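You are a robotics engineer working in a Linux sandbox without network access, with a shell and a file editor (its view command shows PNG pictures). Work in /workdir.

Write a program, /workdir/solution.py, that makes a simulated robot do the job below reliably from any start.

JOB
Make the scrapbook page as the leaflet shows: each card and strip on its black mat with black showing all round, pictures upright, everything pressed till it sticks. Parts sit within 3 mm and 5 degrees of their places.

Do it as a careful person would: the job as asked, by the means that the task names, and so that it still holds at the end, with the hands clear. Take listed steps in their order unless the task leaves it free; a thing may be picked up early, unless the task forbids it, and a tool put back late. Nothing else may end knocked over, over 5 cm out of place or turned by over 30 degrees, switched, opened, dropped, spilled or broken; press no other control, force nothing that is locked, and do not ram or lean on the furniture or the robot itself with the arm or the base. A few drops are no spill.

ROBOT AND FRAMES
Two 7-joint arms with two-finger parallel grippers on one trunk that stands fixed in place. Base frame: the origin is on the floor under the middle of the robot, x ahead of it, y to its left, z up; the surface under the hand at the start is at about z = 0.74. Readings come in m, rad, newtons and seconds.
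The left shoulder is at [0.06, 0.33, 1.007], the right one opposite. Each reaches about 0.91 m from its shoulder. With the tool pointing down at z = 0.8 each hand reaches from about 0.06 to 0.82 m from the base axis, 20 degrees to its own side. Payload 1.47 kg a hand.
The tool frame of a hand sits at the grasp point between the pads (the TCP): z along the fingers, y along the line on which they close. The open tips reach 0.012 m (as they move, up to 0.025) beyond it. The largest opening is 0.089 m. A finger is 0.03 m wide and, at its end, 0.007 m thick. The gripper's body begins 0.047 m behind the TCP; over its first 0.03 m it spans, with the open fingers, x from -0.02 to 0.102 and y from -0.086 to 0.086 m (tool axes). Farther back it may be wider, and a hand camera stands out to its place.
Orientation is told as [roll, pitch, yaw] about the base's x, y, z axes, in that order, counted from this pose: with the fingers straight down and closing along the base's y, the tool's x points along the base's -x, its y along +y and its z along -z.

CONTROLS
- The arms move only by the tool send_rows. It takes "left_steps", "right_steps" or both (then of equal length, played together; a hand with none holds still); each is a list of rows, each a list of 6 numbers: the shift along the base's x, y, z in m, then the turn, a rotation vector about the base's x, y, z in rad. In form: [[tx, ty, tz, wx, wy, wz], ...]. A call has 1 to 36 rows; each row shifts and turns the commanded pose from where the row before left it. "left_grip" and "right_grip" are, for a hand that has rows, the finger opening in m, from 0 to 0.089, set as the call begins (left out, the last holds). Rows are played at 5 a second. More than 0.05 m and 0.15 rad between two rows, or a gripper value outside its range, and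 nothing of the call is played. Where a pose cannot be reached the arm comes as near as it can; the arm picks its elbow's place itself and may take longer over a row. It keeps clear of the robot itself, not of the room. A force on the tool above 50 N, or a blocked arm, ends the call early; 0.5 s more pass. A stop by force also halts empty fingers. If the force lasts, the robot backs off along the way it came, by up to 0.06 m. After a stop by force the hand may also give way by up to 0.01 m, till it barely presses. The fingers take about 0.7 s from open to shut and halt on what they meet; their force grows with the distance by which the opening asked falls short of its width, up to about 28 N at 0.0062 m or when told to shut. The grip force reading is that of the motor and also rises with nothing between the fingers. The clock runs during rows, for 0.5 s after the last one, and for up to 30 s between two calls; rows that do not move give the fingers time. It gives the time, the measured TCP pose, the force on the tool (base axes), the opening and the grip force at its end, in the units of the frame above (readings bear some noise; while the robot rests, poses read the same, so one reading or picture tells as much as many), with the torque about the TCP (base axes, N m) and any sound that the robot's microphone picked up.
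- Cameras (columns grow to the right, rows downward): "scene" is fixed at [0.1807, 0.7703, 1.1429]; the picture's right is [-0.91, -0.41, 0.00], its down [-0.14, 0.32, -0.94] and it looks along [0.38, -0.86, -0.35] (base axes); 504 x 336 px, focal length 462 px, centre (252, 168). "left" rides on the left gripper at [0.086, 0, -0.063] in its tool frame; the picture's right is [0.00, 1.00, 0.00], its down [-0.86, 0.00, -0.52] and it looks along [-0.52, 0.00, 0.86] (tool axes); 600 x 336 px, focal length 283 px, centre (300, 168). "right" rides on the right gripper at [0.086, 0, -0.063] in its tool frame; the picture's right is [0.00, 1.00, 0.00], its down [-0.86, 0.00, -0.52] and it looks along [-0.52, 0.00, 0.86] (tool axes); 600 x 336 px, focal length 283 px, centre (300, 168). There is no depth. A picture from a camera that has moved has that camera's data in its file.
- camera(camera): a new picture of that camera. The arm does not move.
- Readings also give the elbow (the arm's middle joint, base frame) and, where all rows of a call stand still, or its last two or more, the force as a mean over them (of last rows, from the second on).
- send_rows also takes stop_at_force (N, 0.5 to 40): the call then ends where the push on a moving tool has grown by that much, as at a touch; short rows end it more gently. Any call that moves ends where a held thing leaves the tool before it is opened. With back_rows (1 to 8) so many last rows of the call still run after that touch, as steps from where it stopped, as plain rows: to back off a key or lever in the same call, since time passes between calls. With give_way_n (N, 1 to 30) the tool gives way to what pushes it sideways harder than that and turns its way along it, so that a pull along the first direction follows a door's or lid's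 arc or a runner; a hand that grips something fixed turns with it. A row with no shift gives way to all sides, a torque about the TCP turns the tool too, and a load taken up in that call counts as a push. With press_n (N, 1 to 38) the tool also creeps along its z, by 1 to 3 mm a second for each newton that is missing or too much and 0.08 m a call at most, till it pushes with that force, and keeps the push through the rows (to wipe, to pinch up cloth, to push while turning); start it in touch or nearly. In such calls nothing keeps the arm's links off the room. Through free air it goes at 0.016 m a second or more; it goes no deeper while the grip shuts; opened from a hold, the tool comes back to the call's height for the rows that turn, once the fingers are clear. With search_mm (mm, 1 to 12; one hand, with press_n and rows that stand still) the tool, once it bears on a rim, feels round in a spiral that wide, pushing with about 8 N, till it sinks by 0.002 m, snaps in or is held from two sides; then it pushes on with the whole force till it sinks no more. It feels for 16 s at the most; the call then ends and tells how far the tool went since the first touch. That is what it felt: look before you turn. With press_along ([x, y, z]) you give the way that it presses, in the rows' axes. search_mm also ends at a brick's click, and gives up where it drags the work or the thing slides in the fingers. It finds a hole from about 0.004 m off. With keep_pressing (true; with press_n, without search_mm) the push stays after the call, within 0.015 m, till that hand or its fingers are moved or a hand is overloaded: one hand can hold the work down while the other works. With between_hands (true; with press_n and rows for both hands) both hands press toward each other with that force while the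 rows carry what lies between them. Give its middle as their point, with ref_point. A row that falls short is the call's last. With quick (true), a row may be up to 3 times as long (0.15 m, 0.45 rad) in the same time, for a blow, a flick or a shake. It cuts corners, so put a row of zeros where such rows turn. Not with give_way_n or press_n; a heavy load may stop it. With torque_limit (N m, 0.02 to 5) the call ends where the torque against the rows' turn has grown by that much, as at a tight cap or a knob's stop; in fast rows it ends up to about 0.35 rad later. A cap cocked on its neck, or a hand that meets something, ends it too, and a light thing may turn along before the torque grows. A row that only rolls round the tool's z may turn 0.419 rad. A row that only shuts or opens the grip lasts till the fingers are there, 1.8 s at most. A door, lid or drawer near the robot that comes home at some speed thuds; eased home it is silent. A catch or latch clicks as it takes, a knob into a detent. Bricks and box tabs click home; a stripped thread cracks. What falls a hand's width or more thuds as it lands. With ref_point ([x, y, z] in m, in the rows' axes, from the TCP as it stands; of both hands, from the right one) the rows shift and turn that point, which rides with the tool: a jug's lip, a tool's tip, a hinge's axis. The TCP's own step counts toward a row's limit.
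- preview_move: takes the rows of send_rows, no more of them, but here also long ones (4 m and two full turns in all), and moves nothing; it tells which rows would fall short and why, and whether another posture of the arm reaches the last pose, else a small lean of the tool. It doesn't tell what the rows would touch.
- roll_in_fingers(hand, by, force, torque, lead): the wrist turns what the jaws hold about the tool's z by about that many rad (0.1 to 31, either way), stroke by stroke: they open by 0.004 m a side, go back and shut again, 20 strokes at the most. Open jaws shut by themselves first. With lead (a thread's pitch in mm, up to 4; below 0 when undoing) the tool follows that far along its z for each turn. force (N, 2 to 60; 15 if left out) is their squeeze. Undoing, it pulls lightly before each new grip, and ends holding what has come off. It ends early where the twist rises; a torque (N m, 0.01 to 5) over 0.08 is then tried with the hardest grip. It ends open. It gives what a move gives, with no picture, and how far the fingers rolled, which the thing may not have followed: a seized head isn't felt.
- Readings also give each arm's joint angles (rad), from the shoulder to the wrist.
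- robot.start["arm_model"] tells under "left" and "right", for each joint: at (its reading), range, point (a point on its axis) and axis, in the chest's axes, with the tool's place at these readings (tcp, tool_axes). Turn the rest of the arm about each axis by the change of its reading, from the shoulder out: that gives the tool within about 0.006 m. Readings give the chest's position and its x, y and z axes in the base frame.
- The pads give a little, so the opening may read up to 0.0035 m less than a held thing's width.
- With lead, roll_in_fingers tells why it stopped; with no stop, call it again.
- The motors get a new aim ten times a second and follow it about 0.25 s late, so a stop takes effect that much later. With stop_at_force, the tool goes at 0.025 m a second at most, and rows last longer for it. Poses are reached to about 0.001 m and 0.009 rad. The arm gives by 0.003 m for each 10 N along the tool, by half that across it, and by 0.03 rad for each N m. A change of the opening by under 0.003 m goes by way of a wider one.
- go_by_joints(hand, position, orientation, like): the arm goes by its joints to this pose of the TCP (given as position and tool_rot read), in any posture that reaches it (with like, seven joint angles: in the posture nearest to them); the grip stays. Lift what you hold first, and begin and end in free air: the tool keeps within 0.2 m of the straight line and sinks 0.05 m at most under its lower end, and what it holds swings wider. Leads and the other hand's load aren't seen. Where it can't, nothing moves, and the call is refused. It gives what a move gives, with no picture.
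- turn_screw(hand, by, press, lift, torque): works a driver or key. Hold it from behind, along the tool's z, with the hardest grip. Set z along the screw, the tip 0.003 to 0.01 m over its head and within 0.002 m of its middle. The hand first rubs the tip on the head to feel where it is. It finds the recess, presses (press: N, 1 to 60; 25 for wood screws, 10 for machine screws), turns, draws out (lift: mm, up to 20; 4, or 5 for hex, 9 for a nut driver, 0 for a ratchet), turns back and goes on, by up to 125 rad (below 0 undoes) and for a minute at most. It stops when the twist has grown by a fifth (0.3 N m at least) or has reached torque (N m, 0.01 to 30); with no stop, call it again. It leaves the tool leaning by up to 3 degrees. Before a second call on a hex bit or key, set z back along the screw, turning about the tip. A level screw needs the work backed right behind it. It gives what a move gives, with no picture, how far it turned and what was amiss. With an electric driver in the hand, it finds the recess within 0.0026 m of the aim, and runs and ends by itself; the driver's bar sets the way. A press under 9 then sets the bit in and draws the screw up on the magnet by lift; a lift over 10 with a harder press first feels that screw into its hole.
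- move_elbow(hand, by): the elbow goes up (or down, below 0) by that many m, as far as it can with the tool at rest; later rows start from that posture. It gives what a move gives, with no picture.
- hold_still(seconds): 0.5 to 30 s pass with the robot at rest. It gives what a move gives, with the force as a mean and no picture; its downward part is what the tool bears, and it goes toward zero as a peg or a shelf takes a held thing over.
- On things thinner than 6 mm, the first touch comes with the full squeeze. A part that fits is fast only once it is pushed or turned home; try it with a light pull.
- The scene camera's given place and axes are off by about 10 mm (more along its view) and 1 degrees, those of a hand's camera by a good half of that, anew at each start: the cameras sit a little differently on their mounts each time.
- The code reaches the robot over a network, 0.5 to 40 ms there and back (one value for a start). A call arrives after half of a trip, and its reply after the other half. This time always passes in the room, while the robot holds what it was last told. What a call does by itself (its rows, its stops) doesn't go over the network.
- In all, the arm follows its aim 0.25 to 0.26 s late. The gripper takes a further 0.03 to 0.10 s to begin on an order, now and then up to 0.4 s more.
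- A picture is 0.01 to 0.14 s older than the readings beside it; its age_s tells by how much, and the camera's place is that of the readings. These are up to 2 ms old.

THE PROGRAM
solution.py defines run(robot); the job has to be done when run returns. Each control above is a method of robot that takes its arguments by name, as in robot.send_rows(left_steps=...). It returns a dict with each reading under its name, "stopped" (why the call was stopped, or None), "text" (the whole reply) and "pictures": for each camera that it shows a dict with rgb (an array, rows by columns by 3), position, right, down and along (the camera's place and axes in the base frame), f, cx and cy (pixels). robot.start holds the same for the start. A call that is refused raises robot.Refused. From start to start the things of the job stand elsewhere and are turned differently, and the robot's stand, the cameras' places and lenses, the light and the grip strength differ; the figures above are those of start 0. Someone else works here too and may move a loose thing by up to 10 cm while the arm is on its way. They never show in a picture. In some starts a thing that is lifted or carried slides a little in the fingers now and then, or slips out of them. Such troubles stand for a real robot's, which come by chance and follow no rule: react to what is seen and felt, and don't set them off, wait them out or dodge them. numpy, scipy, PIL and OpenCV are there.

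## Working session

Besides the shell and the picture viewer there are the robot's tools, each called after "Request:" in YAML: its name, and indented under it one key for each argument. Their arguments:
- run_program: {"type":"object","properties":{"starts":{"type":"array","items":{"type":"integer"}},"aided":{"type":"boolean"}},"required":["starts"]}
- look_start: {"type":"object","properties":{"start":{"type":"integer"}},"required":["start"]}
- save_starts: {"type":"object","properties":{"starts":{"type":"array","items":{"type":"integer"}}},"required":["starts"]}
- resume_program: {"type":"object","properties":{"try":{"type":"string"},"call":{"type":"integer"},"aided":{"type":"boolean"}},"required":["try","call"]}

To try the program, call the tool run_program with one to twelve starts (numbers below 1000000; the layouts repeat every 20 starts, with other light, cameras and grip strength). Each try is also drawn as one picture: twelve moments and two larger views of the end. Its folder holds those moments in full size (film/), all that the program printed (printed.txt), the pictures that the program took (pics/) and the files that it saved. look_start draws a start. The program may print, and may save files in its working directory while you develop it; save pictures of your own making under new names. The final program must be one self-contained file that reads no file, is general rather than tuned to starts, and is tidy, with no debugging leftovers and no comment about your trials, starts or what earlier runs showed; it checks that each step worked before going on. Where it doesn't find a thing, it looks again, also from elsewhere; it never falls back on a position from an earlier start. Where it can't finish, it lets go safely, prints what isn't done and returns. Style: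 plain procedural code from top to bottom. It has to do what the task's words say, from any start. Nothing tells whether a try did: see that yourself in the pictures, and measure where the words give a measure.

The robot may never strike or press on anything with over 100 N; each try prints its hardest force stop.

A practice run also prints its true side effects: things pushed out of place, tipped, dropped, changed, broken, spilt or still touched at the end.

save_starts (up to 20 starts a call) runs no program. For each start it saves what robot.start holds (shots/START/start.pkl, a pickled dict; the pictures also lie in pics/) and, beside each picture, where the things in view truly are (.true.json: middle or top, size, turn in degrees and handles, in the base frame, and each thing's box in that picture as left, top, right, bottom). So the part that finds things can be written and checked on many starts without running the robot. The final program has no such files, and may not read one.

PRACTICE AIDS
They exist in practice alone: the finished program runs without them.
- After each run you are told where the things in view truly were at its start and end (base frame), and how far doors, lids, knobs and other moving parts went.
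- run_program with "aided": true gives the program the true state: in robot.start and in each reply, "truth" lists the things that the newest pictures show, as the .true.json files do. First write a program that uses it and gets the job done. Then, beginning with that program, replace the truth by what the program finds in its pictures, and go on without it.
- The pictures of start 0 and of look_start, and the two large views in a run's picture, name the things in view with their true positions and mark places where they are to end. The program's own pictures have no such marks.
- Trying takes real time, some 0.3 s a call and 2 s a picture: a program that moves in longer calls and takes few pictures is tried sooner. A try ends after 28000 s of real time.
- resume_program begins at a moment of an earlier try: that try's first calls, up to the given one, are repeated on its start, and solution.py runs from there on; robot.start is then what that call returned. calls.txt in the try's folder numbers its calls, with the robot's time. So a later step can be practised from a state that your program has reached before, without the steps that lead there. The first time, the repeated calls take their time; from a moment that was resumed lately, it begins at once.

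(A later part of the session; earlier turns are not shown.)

View /workdir/v/a.png

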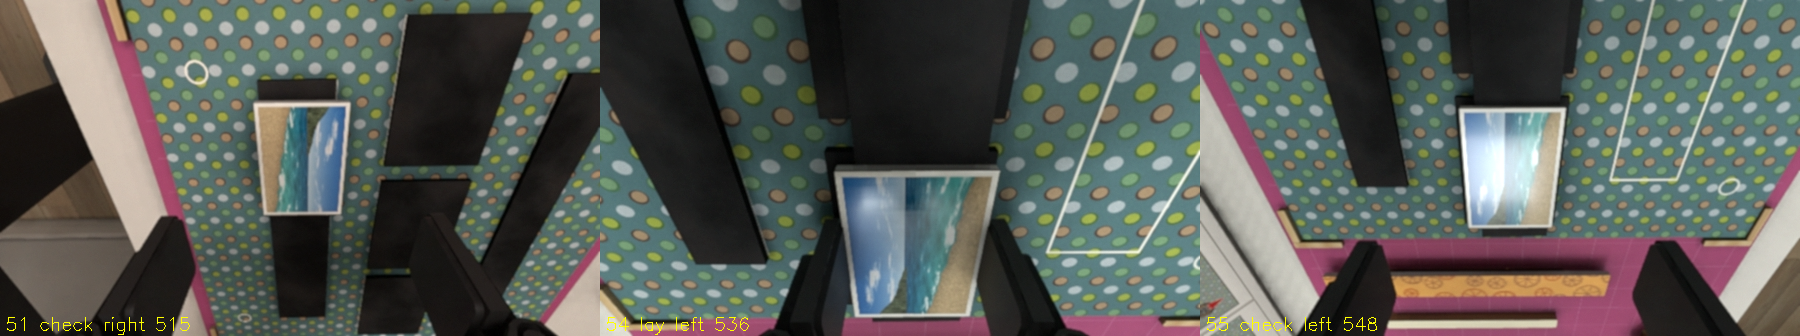

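```bash
cd /workdir; ls; cat build.sh; cat src/a_head.py src/b_kit.py src/c_geometry.py
```

```text
aided.py
an0.py
an1.py
an2.py
an3.py
an4.py
build.sh
cal.pkl
dev.py
dots.pkl
dots_code.py
final.py
l2.py
lg.py
lib0.py
page.npy
pics
runs
sh.sh
shots
solution.py
src
start0
t1.py
t10.py
t11.py
t2.py
t3.py
t4.py
t5.py
t6.py
t7.py
t8.py
t9.py
v
vl.py
x1.py
xlib.py
cd /workdir; cat src/[a-h]_*.py > final.py; if [ "$1" = final ]; then cp final.py solution.py; else cat final.py dev.py $1 > solution.py; fi; python3 -c "import solution"; wc -l final.py
"""Make the scrapbook page of the leaflet.

The program finds the page, calibrates both hand cameras on it, and then takes the parts in the leaflet's order:
find, pick, measure over the place, set down, check, press, check again.

A pose is [x, y, z, roll, pitch, yaw] in the base frame.  On the page, u points to the top of the page and v to its
left.  A part's own axes are u and v as it lies on the finished page, with z = 0 at its underside.
"""
from types import SimpleNamespace

import cv2
import numpy as np
from scipy import ndimage
from scipy.optimize import least_squares
from scipy.spatial.transform import Rotation

QUARTER = np.pi / 2

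# ---------------------------------------------------------------- the robot (metres, newtons)

SIDE = {'left': 1, 'right': -1}
SHOULDER = (0.06, 0.33)
REACH = 0.725
WIDEST = 0.089
FINGER_GAP = 0.003      # between each open finger and the part
FULL_BITE = 0.0065      # how far below a part's top edge the tips should grip
SQUEEZE = 0.008         # how much less than a part's width the fingers are told
TOUCH_SINK = 0.0003     # how far the tips give at a light touch
PRESS_FORCE = 15
STILL = np.zeros(6)
UP = np.array([0, 0, 1.0, 0, 0, 0])
# How far a part's pose may differ from a guess, in each of its six numbers.
PLACED = (0.005, 0.005, 0.0007, 0.004, 0.004, 0.05)
LYING = (0.005, 0.005, 0.004, 0.004, 0.004, 0.05)
TILTED = (0.01, 0.01, 0.008, 0.2, 0.2, 0.1)
HELD = (0.005, 0.005, 0.001, 0.03, 0.03, 0.05)

# ---------------------------------------------------------------- the kit and the leaflet (metres)

PAGE_SIZE = 0.305
BOARD_SIZE = (0.33, 0.80)
PAGE_OVER_TABLE = 0.008
BOARD_UNDER_PAGE = 0.002
RISER_OVER_PAGE = 0.006
TABLE_Z = 0.74
# The white guide boxes printed on the page: u, v, width, length.
GUIDES = [(0.086, 0, 0.028, 0.209), (-0.070, 0, 0.040, 0.209)] + [(0.010, v, 0.056, 0.081) for v in (0.094, 0, -0.094)]
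FENCE = np.array([(153, 153), (153, 126), (159, 126), (159, 159), (126, 159), (126, 153)]) / 1000
RESTING_PLACES = [(-0.070, 0), (-0.070, 0.06), (-0.070, -0.06), (-0.122, 0)]
MAP_HALF = 600


def box(width, length):
    return np.array([[1, 1], [-1, 1], [-1, -1], [1, -1]]) * [width / 2, length / 2]


def ring(radii):
    angles = 2 * np.pi * np.arange(len(radii)) / len(radii)
    return np.c_[np.cos(angles), np.sin(angles)] * np.array(radii)[:, None]


HALF_PLANE = np.array([(1.8, -17), (2.6, -4.8), (19.3, 5.8), (19.3, 8.3), (2.3, 1.6), (1.9, 14.3), (8, 18.3), (8, 20.3)])
AEROPLANE = np.vstack([(0, -20.5), HALF_PLANE, (0, 19), HALF_PLANE[::-1] * [-1, 1]]) / 1000

# Patches of a card that tell which it is and which way up (u, v, half sizes), and their colours on each card.
CARD_PROBES = [(0.016, 0, 0.005, 0.03), (-0.018, 0, 0.004, 0.03), (0.0145, -0.0305, 0.002, 0.002),
               (-0.0145, -0.0305, 0.002, 0.002)]
CARD_COLOURS = {'beach print': [-0.25, 0.21, 0.08, -0.19, -0.26, 0.23, -0.33, -0.04],
                'motto card': [-0.05, -0.06, -0.09, -0.07, 0.11, -0.24, 0.11, -0.24],
                'hills print': [-0.05, 0.06, -0.15, -0.55, -0.07, 0.08, -0.16, -0.27]}


def kit():
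    """The parts in the leaflet's order."""
    def part(name, look, outline, place, period, base=0.0, thickness=0.004, first_turn=0.0):
        return SimpleNamespace(name=name, look=look, outline=outline, place=np.array(place), period=period, base=base,
                               thickness=thickness, first_turn=first_turn, pose=None, seen=False, done=False, misses=[])
    half, whole = np.pi, 2 * np.pi
    return [part('left mat', 'black', box(0.058, 0.083), (0.010, 0.094), half),
            part('middle mat', 'black', box(0.058, 0.083), (0.010, 0), half),
            part('right mat', 'black', box(0.058, 0.083), (0.010, -0.094), half),
            part('broad black strip', 'black', box(0.042, 0.211), (-0.070, 0), half, first_turn=QUARTER),
            part('thin black strip', 'black', box(0.030, 0.211), (0.086, 0), half, first_turn=QUARTER),
            part('beach print', 'card', box(0.051, 0.076), (0.010, 0.094), whole, 0.004),
            part('motto card', 'card', box(0.051, 0.076), (0.010, 0), whole, 0.004),
            part('hills print', 'card', box(0.051, 0.076), (0.010, -0.094), whole, 0.004),
            part('grey band', 'grey', box(0.035, 0.204), (-0.070, 0), half, 0.004, first_turn=QUARTER),
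            part('orange strip', 'orange', box(0.023, 0.204), (0.086, 0), half, 0.004, first_turn=QUARTER),
            part('aeroplane', 'red', AEROPLANE, (0.127, -0.1146), whole, thickness=0.005),
            part('compass', 'tan', ring([0.018] * 20), (-0.124, 0.110), QUARTER),
            part('star', 'gold', ring([0.020, 0.010] * 5), (-0.124, -0.110), whole / 5, thickness=0.005)]

# ---------------------------------------------------------------- geometry

def wrap(angle, period=2 * np.pi):
    return (angle + period / 2) % period - period / 2


def axes_of(pose):
    return Rotation.from_euler('xyz', pose[3:]).as_matrix()


def to_world(pose, points):
    return points @ axes_of(pose).T + pose[:3]


def compose(outer, inner):
    """The pose in the base frame of what has the pose `inner` in the frame `outer`."""
    return np.r_[to_world(outer, inner[:3]), Rotation.from_matrix(axes_of(outer) @ axes_of(inner)).as_euler('xyz')]


def relative(outer, pose):
    """The same pose, told in the frame `outer`."""
    back = axes_of(outer).T
    return np.r_[back @ (pose[:3] - outer[:3]), Rotation.from_matrix(back @ axes_of(pose)).as_euler('xyz')]


def level(x, y, z, yaw=0.0):
    return np.array([x, y, z, 0, 0, yaw], float)


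def flat(points, z=0.0):
    """Points of a plane, given their height."""
    return np.concatenate([points, np.broadcast_to(z, points.shape[:-1])[..., None]], -1)


def pieces(outline, length):
    """Cut an anticlockwise outline into pieces: their middles, half vectors along them and outward normals."""
    middles, halves = [], []
    for a, b in zip(outline, np.roll(outline, -1, 0)):
        count = max(1, round(np.linalg.norm(b - a) / length))
        middles += [a + (b - a) * (k + 0.5) / count for k in range(count)]
        halves += [(b - a) / count / 2] * count
    halves = np.array(halves)
    normals = halves[:, ::-1] * [1, -1] / np.linalg.norm(halves, axis=1, keepdims=True)
    return flat(np.array(middles)), flat(halves), flat(normals)


def grid(half_u, half_v, step):
    """Points of a level patch, laid out as a picture whose rows run along u and whose columns run along v."""
    u, v = (step * np.arange(-round(half / step), round(half / step) + 1) for half in (half_u, half_v))
    return flat(np.stack(np.meshgrid(u, v, indexing='ij'), -1))


# ---------------------------------------------------------------- cameras

def tip_depth(opening):
    """How far the finger tips reach beyond the TCP; they swing on links."""
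    return np.sqrt(0.055 ** 2 - (opening / 2 - 0.009) ** 2) - 0.0296


def make_view(picture, mount):
    """A picture with its camera, corrected by the mount's error (shift, turn, lens), and the fingers masked out."""
    axes = Rotation.from_matrix(np.stack([picture['right'], picture['down'], picture['along']], 1)).as_matrix()
    view = SimpleNamespace(rgb=picture['rgb'], origin=picture['position'] + axes @ mount[:3],
                           axes=axes @ Rotation.from_rotvec(mount[3:6]).as_matrix(),
                           focus=picture['f'] * (1 + mount[6]), centre=np.array([picture['cx'], picture['cy']]) - 0.5,
                           clear=np.ones(picture['rgb'].shape[:2], np.float32), maps={})
    opening = picture['opening']
    for side in (1, -1):
        corners = np.array([[x, side * (opening / 2 + y), z - tip_depth(opening)]
                            for z, thickness in ((-0.0005, 0.009), (0.055, 0.033))
                            for x in (-0.0165, 0.0165) for y in (-0.0005, thickness)])
        pixels = project(view, to_world(picture['tool'], corners))
        cv2.fillConvexPoly(view.clear, cv2.convexHull(np.int32(pixels.round())), 0)
    return view


def project(view, points):
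    seen = (points - view.origin) @ view.axes
    return view.centre + view.focus * seen[..., :2] / np.maximum(seen[..., 2:], 1e-3)


def sample(view, image, points):
    """The image's values at points of the room, and whether each point is in clear view."""
    pixels = np.clip(project(view, points), -9, 9999).astype(np.float32).reshape(-1, points.shape[-2], 2)
    values = cv2.remap(image, pixels, None, cv2.INTER_LINEAR, borderMode=cv2.BORDER_REPLICATE)
    clear = cv2.remap(view.clear, pixels, None, cv2.INTER_LINEAR) > 0.99
    return values.reshape(points.shape[:-1] + image.shape[2:]), clear.reshape(points.shape[:-1])


def colour_map(view, look):
    """A map that is high on things of this look."""
    if look not in view.maps:
        red, green, blue = np.moveaxis(view.rgb.astype(np.float32), -1, 0)
        if look == 'page':
            view.maps[look] = 100 * np.log((green + 12) / (red + 12))
        elif look == 'black':
            view.maps[look] = -np.maximum(np.maximum(red, green), blue)
        elif look in ('card', 'grey', 'line'):
            view.maps[look] = np.minimum(np.minimum(red, green), blue)
        elif look == 'red':
            view.maps[look] = np.maximum(red - 1.5 * np.maximum(green, blue), 0)
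        else:
            view.maps[look] = np.minimum(red, 1.4 * green) - 0.6 * blue
    return view.maps[look]


def peak_offset(before, at, after):
    return 0.5 * (before - after) / np.minimum(before - 2 * at + after, -1e-9)


def find_edges(view, look, pose, outline_pieces, reach, thickness=0.0):
    """Look across each piece of an outline for its edge (or line); a side face in view has two edges.

    Gives the marks found (model points, their pixels, the pixel directions in which they count, their normals)
    and the normals of all pieces in view.
    """
    middles, halves, normals = outline_pieces
    eye = relative(pose, level(*view.origin))[:3]
    facing = ((eye - middles) * normals).sum(1) > 0
    step = 0.5 * np.median(np.linalg.norm(middles - eye, axis=1)) / view.focus
    across = step * np.arange(-int(reach / step) - 4, int(reach / step) + 5)
    along = np.linspace(-0.8, 0.8, 7)
    points = middles[:, None, None] + along[:, None, None] * halves[:, None, None] + across[:, None] * normals[:, None, None]
    lower = facing * {'black': 1.0, 'red': 0.0, 'orange': 0.0}.get(look, 0.45)
    profiles, visible = 0, True
    for height, share in ((thickness, 1 - lower), (0, lower)):
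        values, clear = sample(view, colour_map(view, look), to_world(pose, points + [0, 0, height]))
        profiles = profiles + share[:, None] * np.percentile(values, 70 if look == 'black' else 30, axis=1)
        visible = visible & clear.all((1, 2))
    if look == 'line':
        strength = -15 * ndimage.gaussian_filter1d(profiles, 2.5, order=2)[:, 3:-3]
    else:
        strength = -4.5 * ndimage.gaussian_filter1d(profiles, 1.8, order=1)[:, 3:-3]
    inner = strength[:, 1:-1]
    peaks = (inner >= strength[:, :-2]) & (inner > strength[:, 2:]) & (inner > 6)
    rank = peaks * inner / (10 - profiles[:, 4:-4] if look == 'black' else 1)
    peaks &= rank >= (0.6 if look == 'black' else 1.0) * rank.max(1, keepdims=True)
    rows = np.flatnonzero(visible & peaks.any(1))
    first = peaks[rows].argmax(1) + 1
    offsets = across[first + 3] + step * peak_offset(*(strength[rows, first + k] for k in (-1, 0, 1)))
    models = middles[rows] + np.outer(lower[rows] < 1, [0, 0, thickness])
    found = models + offsets[:, None] * normals[rows]
    pixels = project(view, to_world(pose, found))
    tangents = project(view, to_world(pose, found + 0.1 * halves[rows])) - pixels
    directions = tangents[:, ::-1] * [1, -1] / np.linalg.norm(tangents, axis=1, keepdims=True)
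    return np.c_[models, pixels, directions, normals[rows, :2]], normals[visible, :2]


def misfit(view, pose, marks):
    """How many pixels each mark lies from where the pose puts it."""
    return ((project(view, to_world(pose, marks[:, :3])) - marks[:, 3:5]) * marks[:, 5:7]).sum(1)


def robust_fit(residuals, start, expected, spread, scale):
    """Fit numbers to marks, passing over marks more than `scale` pixels out; each is known beforehand to `spread`."""
    def costs(change):
        errors = residuals(expected + change * spread) / scale
        return np.r_[np.sign(errors) * np.sqrt(np.log1p(errors ** 2)), change]
    return expected + spread * least_squares(costs, (start - expected) / spread, xtol=1e-4, ftol=1e-4).x
```

```bash
cd /workdir; cat src/d_page.py src/e_parts.py
```

```text
# ---------------------------------------------------------------- seeing the page

MOSAIC_STEP = 0.0005
MOSAIC = grid(0.165, 0.165, MOSAIC_STEP)


def spot_page(views, z):
    """The page's rough pose: a teal square amid the pink board.  None if the views do not show it."""
    step = 0.006
    origin = level(0.5, 0, z)
    points = to_world(origin, grid(0.7, 0.85, step))
    evidence = 0
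    for view in views:
        teal, clear = sample(view, cv2.blur(colour_map(view, 'page'), (5, 5)), points)
        evidence = evidence + clear[..., None] * np.dstack([teal > 10, teal < -40, np.abs(teal + 15) < 25]).astype(np.float32)
    evidence = np.minimum(evidence, 1)
    patch = grid(0.35, 0.45, step)
    best, pose = 0.2 * (PAGE_SIZE / step) ** 2, None
    for yaw in np.radians(np.arange(-30, 31, 2)):
        uv = np.abs(to_world(level(0, 0, 0, -yaw), patch)[..., :2])
        page, board = (uv < PAGE_SIZE / 2).all(-1), (uv < np.array(BOARD_SIZE) / 2).all(-1)
        template = np.dstack([np.where(page, 1, -1), np.where(board & ~page, 1, -1), -0.3 * board]).astype(np.float32)
        scores = cv2.matchTemplate(evidence, template, cv2.TM_CCORR)
        if scores.max() > best:
            corner = np.unravel_index(scores.argmax(), scores.shape)
            best, pose = scores.max(), level(*points[corner[0] + len(patch) // 2, corner[1] + patch.shape[1] // 2], yaw)
    return pose


def page_marks(view, page, reach):
    """Marks on the page's border and, once the page is nearly in register, on its white guide boxes."""
    marks = [find_edges(view, 'page', page, pieces(box(PAGE_SIZE, PAGE_SIZE), 0.02), reach)[0]]
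    if reach <= 0.005:
        for u, v, width, length in GUIDES:
            marks.append(find_edges(view, 'line', page, pieces(box(width, length) + [u, v], 0.02), reach)[0])
    return np.concatenate(marks)


def register_page(view, page, spread):
    """Bring a rough page pose into register with one view."""
    rough = page
    for reach in (0.018, 0.01, 0.005, 0.003):
        marks = page_marks(view, page, reach)
        page = robust_fit(lambda pose: misfit(view, pose, marks), page, rough, spread, reach * 300)
    return page


def calibrate(pictures, page):
    """Find a hand camera's mounting error and the page's pose from several pictures; the page's height is known."""
    spread = np.array([0.01] * 3 + [0.015] * 3 + [0.002] + [0.03, 0.03, 1e-5, 1e-5, 1e-5, 0.05])
    expected = guess = np.r_[np.zeros(7), page]
    views = [make_view(picture, guess[:7]) for picture in pictures]
    rough = [spot_page([view], page[2]) for view in views]
    poses = [register_page(view, page if pose is None else pose, np.array([0.02] * 3 + [0.02] * 3))
             for view, pose in zip(views, rough)]
    for scale in (2.0, 0.5, 0.3):
        marks = [page_marks(view, pose, 0.003) for view, pose in zip(views, poses)]

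        def residuals(numbers):
            return np.concatenate([misfit(make_view(picture, numbers[:7]), numbers[7:], found)
                                   for picture, found in zip(pictures, marks)])
        guess = robust_fit(residuals, guess, expected, spread, scale)
        views, poses = [make_view(picture, guess[:7]) for picture in pictures], [guess[7:]] * len(pictures)
    good = (np.abs(residuals(guess)) < 1).sum() > 50 * len(pictures)
    return guess[:7], guess[7:], good


def dots_of(view, page):
    """The page's dot pattern as this view shows it, laid out on the mosaic; not a number where it is hidden."""
    logs, clear = sample(view, np.log(view.rgb.astype(np.float32) + 20), to_world(page, MOSAIC))
    dots = cv2.GaussianBlur(logs, (0, 0), 1.2) - cv2.GaussianBlur(logs, (0, 0), 8)
    dots[~clear | (np.abs(MOSAIC).max(-1) > PAGE_SIZE / 2 + 0.008)] = np.nan
    return dots


def learn_mosaic(views, page):
    """The bare page's dot pattern, put together from several views."""
    layers = np.array([dots_of(view, register_page(view, page, np.array([0.001] * 3 + [0.003] * 3))) for view in views])
    return np.nansum(layers, 0) / np.maximum((~np.isnan(layers)).sum(0), 1).astype(np.float32)


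def track_page(view, page, mosaic):
    """The page's exact pose in a close view, from tiles of its dot pattern.  None if too few tiles agree."""
    dots = dots_of(view, page)
    hidden, dots = np.isnan(dots[..., 0]), np.nan_to_num(dots)
    half, slack = 24, 11
    places = range(half + slack, len(mosaic) - half - slack, 20)
    marks = []
    for row in places:
        for column in places:
            tile = np.s_[row - half:row + half + 1, column - half:column + half + 1]
            if hidden[tile].any():
                continue
            window = mosaic[row - half - slack:row + half + slack + 1, column - half - slack:column + half + slack + 1]
            scores = cv2.matchTemplate(window, dots[tile], cv2.TM_CCOEFF_NORMED)
            a, b = np.unravel_index(scores.argmax(), scores.shape)
            if scores[a, b] > 0.75 and 0 < min(a, b) and max(a, b) < 2 * slack:
                shift = [a - slack + peak_offset(*scores[a - 1:a + 2, b]), b - slack + peak_offset(*scores[a, b - 1:b + 2]), 0]
                point, pixel = MOSAIC[row, column] + MOSAIC_STEP * np.array(shift), project(view, to_world(page, MOSAIC[row, column]))
                marks += [np.r_[point, pixel, 1, 0], np.r_[point, pixel, 0, 1]]
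    if len(marks) < 20:
        return None
    marks = np.array(marks)
    for scale in (3.0, 0.5):
        page = robust_fit(lambda pose: misfit(view, pose, marks), page, page, np.array([0.003, 0.003, 0.001, 1e-5, 1e-5, 0.01]), scale)
    border, visible = find_edges(view, 'page', page, pieces(box(PAGE_SIZE, PAGE_SIZE), 0.015), 0.003)
    if len(visible) >= 4 and (np.abs(misfit(view, page, border)) < 3).sum() < 0.3 * len(visible):
        return None
    return page if (np.abs(misfit(view, page, marks)) < 1).mean() > 0.6 else None

# ---------------------------------------------------------------- seeing the parts

def outline_pieces(part):
    return pieces(part.outline, 0.009 if len(part.outline) == 4 else 0.006)


def spot_part(part, view, near, radius, turn):
    """The likeliest level poses of a part within this radius and turn of a pose, by its outline; the best first."""
    size = np.linalg.norm(part.outline, axis=1).max()
    step = 0.0016 if size > 0.03 else 0.0008
    half = int(size / step) + 2
    points = grid(radius + half * step, radius + half * step, step) + near[:3]
    values, clear = sample(view, colour_map(view, part.look), points + [0, 0, part.thickness])
    slopes = np.dstack([ndimage.gaussian_filter(values, 1.1, order) for order in ((1, 0), (0, 1))])
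    clear = ndimage.binary_erosion(clear, iterations=2)
    slopes *= (clear / (np.linalg.norm(slopes, axis=-1) + 7))[..., None]
    middles, _, normals = pieces(part.outline, step)
    normals /= np.sqrt(np.abs(normals).sum(0) + 1e-9)
    best = np.full((len(points) - 2 * half,) * 2, -1.0)
    yaws = np.zeros_like(best)
    turn = min(turn, part.period / 2) if part.look != 'card' else min(turn, QUARTER)
    for yaw in near[5] + np.linspace(-turn, turn, 1 if part.look == 'tan' else 2 * int(turn * size / step / 1.5) + 3):
        spin = level(0, 0, 0, yaw)
        cells = tuple(np.int32((to_world(spin, middles)[:, :2] / step).round()).T + half)
        template = np.zeros((2 * half + 1, 2 * half + 1, 2), np.float32)
        template[cells] = -to_world(spin, normals)[:, :2]
        scores = cv2.matchTemplate(slopes, template, cv2.TM_CCORR) / np.linalg.norm(template, axis=-1).sum()
        yaws[scores > best] = yaw
        best = np.maximum(best, scores)
    peaks = np.argwhere((best == ndimage.maximum_filter(best, 9)) & (best > 0.2))
    peaks = peaks[np.argsort(-best[tuple(peaks.T)])][:6]
    return [level(*points[row + half, column + half], yaws[row, column]) for row, column in peaks]


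def fit_part(part, views, pose, spread, reaches=(0.004, 0.002, 0.0012)):
    """Fit a part's outline to its edges, which blur may swell by part of a pixel.

    Gives the pose, and the share of the outline that bears it out, on the worse of its two axes.
    """
    outline = outline_pieces(part)
    rough = numbers = np.r_[pose, 0]
    for reach in reaches:
        found = [find_edges(view, part.look, numbers[:6], outline, reach, part.thickness) for view in views]

        def residuals(numbers):
            return np.concatenate([misfit(view, numbers[:6], marks) + numbers[6] for view, (marks, _) in zip(views, found)])
        numbers = robust_fit(residuals, numbers, rough, np.r_[spread, 0.3 if len(part.outline) == 4 else 1], reach * 400)
    marks, visible = (np.concatenate(column) for column in zip(*found))
    borne_out = np.abs(marks[np.abs(residuals(numbers)) < 1.2, 7:]).sum(0)
    return numbers[:6], (borne_out / np.maximum(np.abs(visible).sum(0), 0.33 * len(views) * np.abs(outline[2][:, :2]).sum(0))).min()


def card_colours(view, pose):
    """Red and blue against green (as logarithms) at the probes of a card."""
    means = [sample(view, view.rgb.astype(np.float32), to_world(pose, grid(half_u, half_v, 0.001) + [u, v, 0.004]))[0].mean((0, 1))
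             for u, v, half_u, half_v in CARD_PROBES]
    logs = np.log(np.array(means) + 10)
    return (logs[:, ::2] - logs[:, 1:2]).ravel()


def recognise(part, view, pose):
    """Check the face inside a fitted outline.  Gives the pose with the print's direction, or None for another thing."""
    if part.look == 'card':
        poses = [pose, compose(pose, level(0, 0, 0, np.pi))]
        distance, name, which = min((np.linalg.norm(card_colours(view, poses[which]) - colours), name, which)
                                    for which in (0, 1) for name, colours in CARD_COLOURS.items())
        return poses[which] if name == part.name and distance < 0.55 else None
    if part.look == 'tan':
        angles = np.linspace(0, 2 * np.pi, 120, endpoint=False)
        points = flat(ring([1] * 120) * np.linspace(0.013, 0.0165, 6)[:, None, None], part.thickness)
        ink = -sample(view, np.log(view.rgb[..., 0].astype(np.float32) + 10), to_world(pose, points))[0].mean(0)
        turns = np.radians(np.arange(-45, 45, 0.25))
        arrows = sum(np.cos(order * (angles - turns[:, None] - np.pi / 4)) for order in (4, 8, 12)) @ ink / len(ink)
        return compose(pose, level(0, 0, 0, turns[arrows.argmax()])) if arrows.max() > 0.06 else None
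    middles, _, normals = outline_pieces(part)
    points = middles - (0.001 if part.look == 'red' else 0.0025) * normals + [0, 0, part.thickness]
    colours, clear = sample(view, view.rgb.astype(np.float32), to_world(pose, points))
    if not clear.any():
        return None
    red, green, blue = colour = np.median(colours[clear], 0)
    fits = {'black': np.percentile(colours[clear, 0] - colours[clear, 1], 80) < 12 and colour.max() < 60,
            'grey': colour.min() > max(50, 0.72 * colour.max()),
            'orange': red > 1.5 * blue, 'red': red > 1.4 * green, 'gold': red > blue}
    return pose if fits[part.look] else None


def locate(part, views, near, radius, turn, spreads, enough=0.7, taken=()):
    """A part's pose within this radius and turn of a pose, or None.  Each of `spreads` allows more than the last."""
    best = None
    roughs = [near] + spot_part(part, views[0], near, radius, turn)
    for spread in spreads:
        reaches = (0.008, 0.005, 0.003, 0.002, 0.0012) if spread[3] > 0.1 else (0.003, 0.002, 0.0012)
        for rough in roughs:
            pose, share = fit_part(part, views, rough, np.array(spread), reaches)
            if share <= enough or any(np.linalg.norm(pose[:2] - other[:2]) < 0.02 for other in taken):
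                continue
            pose = recognise(part, views[-1], pose)
            if pose is not None:
                best = compose(pose, level(0, 0, 0, part.period * round((near[5] - pose[5]) / part.period)))
                enough = share + 0.05
                if share > 0.85:
                    return best
    return best
```

```bash
cd /workdir; cat src/f_arms.py src/g_plan.py
```

```text
# ---------------------------------------------------------------- moving the arms (poses in the page's frame)

def tool(job, hand):
    reading = np.r_[job.reading[hand + '_position'], job.reading[hand + '_tool_rot']]
    return relative(job.hands[hand].page, reading)


def behind(tips, opening):
    """The TCP's pose that puts the middle between the finger tips at this pose."""
    return compose(tips, level(0, 0, tip_depth(opening)))


def stretch(job, hand, pose):
    """For a level arm reaching to a pose: its length, its bearing and the angle of its last joint."""
    x, y, _, _, _, yaw = compose(job.hands[hand].page, pose)
    ahead, aside = x - SHOULDER[0], SHOULDER[1] - SIDE[hand] * y
    bearing = np.arctan2(aside, ahead)
    return np.hypot(ahead, aside), bearing, wrap(SIDE[hand] * yaw + bearing - np.pi)


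def reachable(job, hand, pose):
    """Whether the arm gets there with its gripper and camera clear of the leaflet behind the page."""
    length, _, wrist = stretch(job, hand, pose)
    body = to_world(pose, flat(box(0.122, 0.172) - [0.041, 0], 0.047))
    return 0.15 < length < REACH and abs(wrist) < 2.95 and (body[:, 0] < 0.185 + 0.45 * body[:, 2]).all()


def send(job, hand, rows, opening=None, **options):
    """Play rows given in the base frame; tells why they stopped early, if they did."""
    options[hand + '_steps'] = np.array(rows, float).tolist()
    if opening is not None:
        options[hand + '_grip'] = float(np.clip(opening, 0, WIDEST))
    job.reading = job.robot.send_rows(**options)
    return job.reading['stopped']


def glide(job, hand, goal, step=0.04, opening=None, **options):
    """Go straight to a pose, turning the way that the wrist allows.  False if the move was stopped."""
    start = tool(job, hand)
    _, bearing, wrist = np.subtract(stretch(job, hand, goal), stretch(job, hand, start))
    start, goal = (compose(job.hands[hand].page, pose) for pose in (start, goal))
    change = np.r_[goal[:5] - start[:5], SIDE[hand] * (wrist - bearing)]
    count = int(max(np.linalg.norm(change[:3]) / step, np.linalg.norm(change[3:]) / 0.12)) + 1
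    turns = Rotation.from_euler('xyz', start[3:] + np.outer(np.linspace(0, 1, count + 1), change[3:]))
    rows = np.c_[np.tile(change[:3] / count, (count, 1)), (turns[1:] * turns[:-1].inv()).as_rotvec()]
    return not any(send(job, hand, rows[first:first + 36], opening, **options) for first in range(0, count, 36))


def settle(job, hand, goal, lever):
    """Correct the small lag of the arm, for a thing that reaches `lever` from the tool.  False at a touch."""
    for _ in range(6):
        error = relative(goal, tool(job, hand))
        if np.linalg.norm(error[:2]) + lever * abs(error[5]) < 0.0006 and abs(error[2]) < 0.0007:
            break
        if not glide(job, hand, goal, 0.002, stop_at_force=3):
            return False
    return True


def rise(job, hand, height):
    """Lift the tool straight up, gently at first, until the TCP is this high over the page."""
    missing = height - tool(job, hand)[2]
    if missing > 0.002:
        steps = np.diff(np.minimum(np.r_[0, 0.003, 0.008, np.arange(0.02, missing + 0.03, 0.03)], missing))
        send(job, hand, np.outer(steps, [0, 0, 1, 0, 0, 0]))


def joint_pose(model, joints):
    """The tool's place (from the chest) and axes at these joint angles."""
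    place, axes = np.array(model['tcp']), np.array(model['tool_axes']).T
    for angle, at, axis, point in list(zip(joints, model['at'], model['axis'], model['point']))[::-1]:
        turn = Rotation.from_rotvec(np.array(axis) * (angle - at)).as_matrix()
        place, axes = point + turn @ (place - point), turn @ axes
    return place, axes


def travel(job, hand, goal):
    """Go high over the work to a level pose, with the elbow upright."""
    rise(job, hand, 0.11)
    _, bearing, wrist = stretch(job, hand, goal)
    pose = compose(job.hands[hand].page, goal)

    def misses(angles):
        place, axes = joint_pose(job.robot.start['arm_model'][hand], np.insert(angles, 2, 0))
        turn = Rotation.from_matrix(axes @ (axes_of(pose) * [-1, 1, -1]).T).as_rotvec()
        return np.r_[place + job.reading['chest position'] - pose[:3], 0.2 * turn]
    posture = np.insert(least_squares(misses, [bearing, 0.3, 1.8, 0, 1, wrist]).x, 2, 0)
    try:
        job.reading = job.robot.go_by_joints(hand=hand, position=pose[:3].tolist(), orientation=pose[3:].tolist(),
                                             like=posture.tolist())
    except job.robot.Refused:
        glide(job, hand, goal)


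def park(job, hand):
    if not job.hands[hand].parked:
        page = job.hands[hand].page
        travel(job, hand, relative(page, level(0.42, page[1] + SIDE[hand] * 0.41, 1.03, SIDE[hand] * QUARTER)))
        job.hands[hand].parked = True


def come_over(job, hand, goal, opening):
    """Bring an empty hand to a high pose, after the other has made room."""
    park(job, 'left' if hand == 'right' else 'right')
    job.hands[hand].parked = False
    travel(job, hand, goal)
    send(job, hand, [STILL] * 3, opening)


def touch_down(job, hand, spot, slack):
    """Set the shut finger tips on a surface that is known within `slack`.  False if they meet nothing there."""
    goal = behind(spot, 0)
    if not glide(job, hand, goal + UP * slack, 0.005, stop_at_force=3):
        return False
    glide(job, hand, goal - UP * slack, 0.001, stop_at_force=2)
    return bool(job.reading['stopped'])

# ---------------------------------------------------------------- choosing a grip

def height_map(job, without):
    """The heights of the board, the page, its corner fences, the risers and the parts, in millimetre cells."""
    heights = np.full((2 * MAP_HALF,) * 2, -PAGE_OVER_TABLE, np.float32)
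    tops = [flat(box(*BOARD_SIZE), -BOARD_UNDER_PAGE), flat(box(PAGE_SIZE, PAGE_SIZE))]
    tops += [flat(FENCE * corner, RISER_OVER_PAGE) for corner in box(2, 2)] + job.risers
    tops += [to_world(part.pose, flat(part.outline, part.thickness)) for part in job.parts
             if part is not without and part.seen]
    for top in sorted(tops, key=lambda top: top[:, 2].max()):
        cv2.fillPoly(heights, [np.int32(top[:, 1::-1] * 1000 + MAP_HALF + 0.5)], float(top[:, 2].max()))
    return heights


def height_at(heights, points):
    cells = np.clip(np.int32(points[..., :2] * 1000 + MAP_HALF + 0.5), 0, len(heights) - 1)
    return heights[cells[..., 0], cells[..., 1]]


def headroom(heights, tips, width):
    """How high the finger tips are over what lies where they open and shut."""
    aside = width / 2 + np.linspace(0.001, FINGER_GAP + 0.008, 6)
    soles = to_world(tips, flat(np.stack(np.meshgrid(np.linspace(-0.016, 0.016, 12), np.r_[aside, -aside]), -1)))
    return (soles[..., 2] - height_at(heights, soles)).min()


def holds(part):
    """Ways to hold a part: the pose between the finger tips in its own frame, the width, and how awkward it is."""
    size = np.ptp(part.outline, axis=0)
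    for turn in QUARTER + np.arange(0, 2 * np.pi - 0.01, {'tan': np.pi / 6, 'gold': np.pi / 5}.get(part.look, QUARTER)):
        along, across = to_world(level(0, 0, 0, -turn), flat(part.outline))[:, :2].T
        width, middle = np.ptp(across), (across.max() + across.min()) / 2
        if width > WIDEST - 2 * FINGER_GAP + 1e-4:
            continue
        touching = along[np.abs(across - middle) > width / 2 - 0.0005]
        centre = (touching.max() + touching.min()) / 2
        # A long strip is held off its middle, so that the camera sees one end.
        shifts = {-0.035: 0, -0.06: 2, 0: 4, 0.04: 5} if size.max() > 0.1 else {0: 0, -0.3 * size.min(): 2, 0.3 * size.min(): 2}
        for shift, awkward in shifts.items():
            if shift == 0 or len(part.outline) == 4:
                yield compose(level(0, 0, 0, turn), level(centre + shift, middle, 0)), width, awkward + 100 * (width - size.min())


def plan_move(job, part, start, goal, heights):
    """The best way for one hand to take a part from one pose to another, or None."""
    best = None
    for number, (hold, width, awkward) in enumerate(holds(part)):
        for lean in (True, False) if np.abs(start[3:5]).max() > 0.04 else (False,):
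            grip = grip_at(part, start, hold, width, lean, heights)
            release = compose(goal, relative(start, grip.tips))
            drop = max(0, -headroom(heights, release, width))
            for hand in SIDE:
                poses = [behind(tips, width) for tips in (grip.tips, release)]
                if grip.bite < 0.001 or not all(reachable(job, hand, pose) for pose in poses):
                    continue
                lengths, _, wrists = np.transpose([stretch(job, hand, pose) for pose in poses])
                cost = (awkward + 1000 * (2 * drop + 2 * (FULL_BITE - grip.bite) + 4 * max(0, 0.0035 - grip.bite))
                        + 10 * lengths.max() + 0.3 * np.abs(wrists).max() + 0.5 * np.ptp(wrists)
                        + 4 * part.misses.count((number, lean)))
                if best is None or cost < best.cost:
                    best = SimpleNamespace(cost=cost, hand=hand, hold=hold, width=width, lean=lean, goal=goal,
                                           way=(number, lean), tips=grip.tips)
    return best


def grip_at(part, pose, hold, width, lean, heights):
    """Where the tips go for a hold, upright or leaning with the part, and how far below its top edge that is."""
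    tips = compose(pose, hold)
    edges = to_world(tips, np.array([[0, side * width / 2, part.thickness] for side in (1, -1)]))
    if not lean:
        tips[3:5] = 0
    tips = compose(tips, level(0, 0, ((edges - tips[:3]) @ axes_of(tips))[:, 2].min() - FULL_BITE))
    blocked = max(0, -headroom(heights, tips, width))
    return SimpleNamespace(tips=compose(tips, level(0, 0, blocked)), bite=FULL_BITE - blocked, grounded=blocked > 0)


def plan_carry(job, part, goal):
    """A plan straight to the goal or, failing a good one, to a resting place from which there is one."""
    heights = height_map(job, part)
    best = plan_move(job, part, part.pose, goal, heights)
    if best is not None and best.cost < 22:
        return best
    for u, v in RESTING_PLACES:
        for yaw in QUARTER * np.arange(4):
            rest = level(u, v, 0, yaw)
            under = height_at(heights, to_world(rest, flat(part.outline * np.linspace(0, 1.1, 12)[:, None, None])))
            rest[2] = under.max()
            if under[:4].min() < rest[2] - 0.001:
                continue
            first = plan_move(job, part, part.pose, rest, heights)
            second = first and plan_move(job, part, rest, goal, heights)
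            if second:
                first.cost += second.cost - 8
                best = first if best is None or first.cost < best.cost else best
    return best
```

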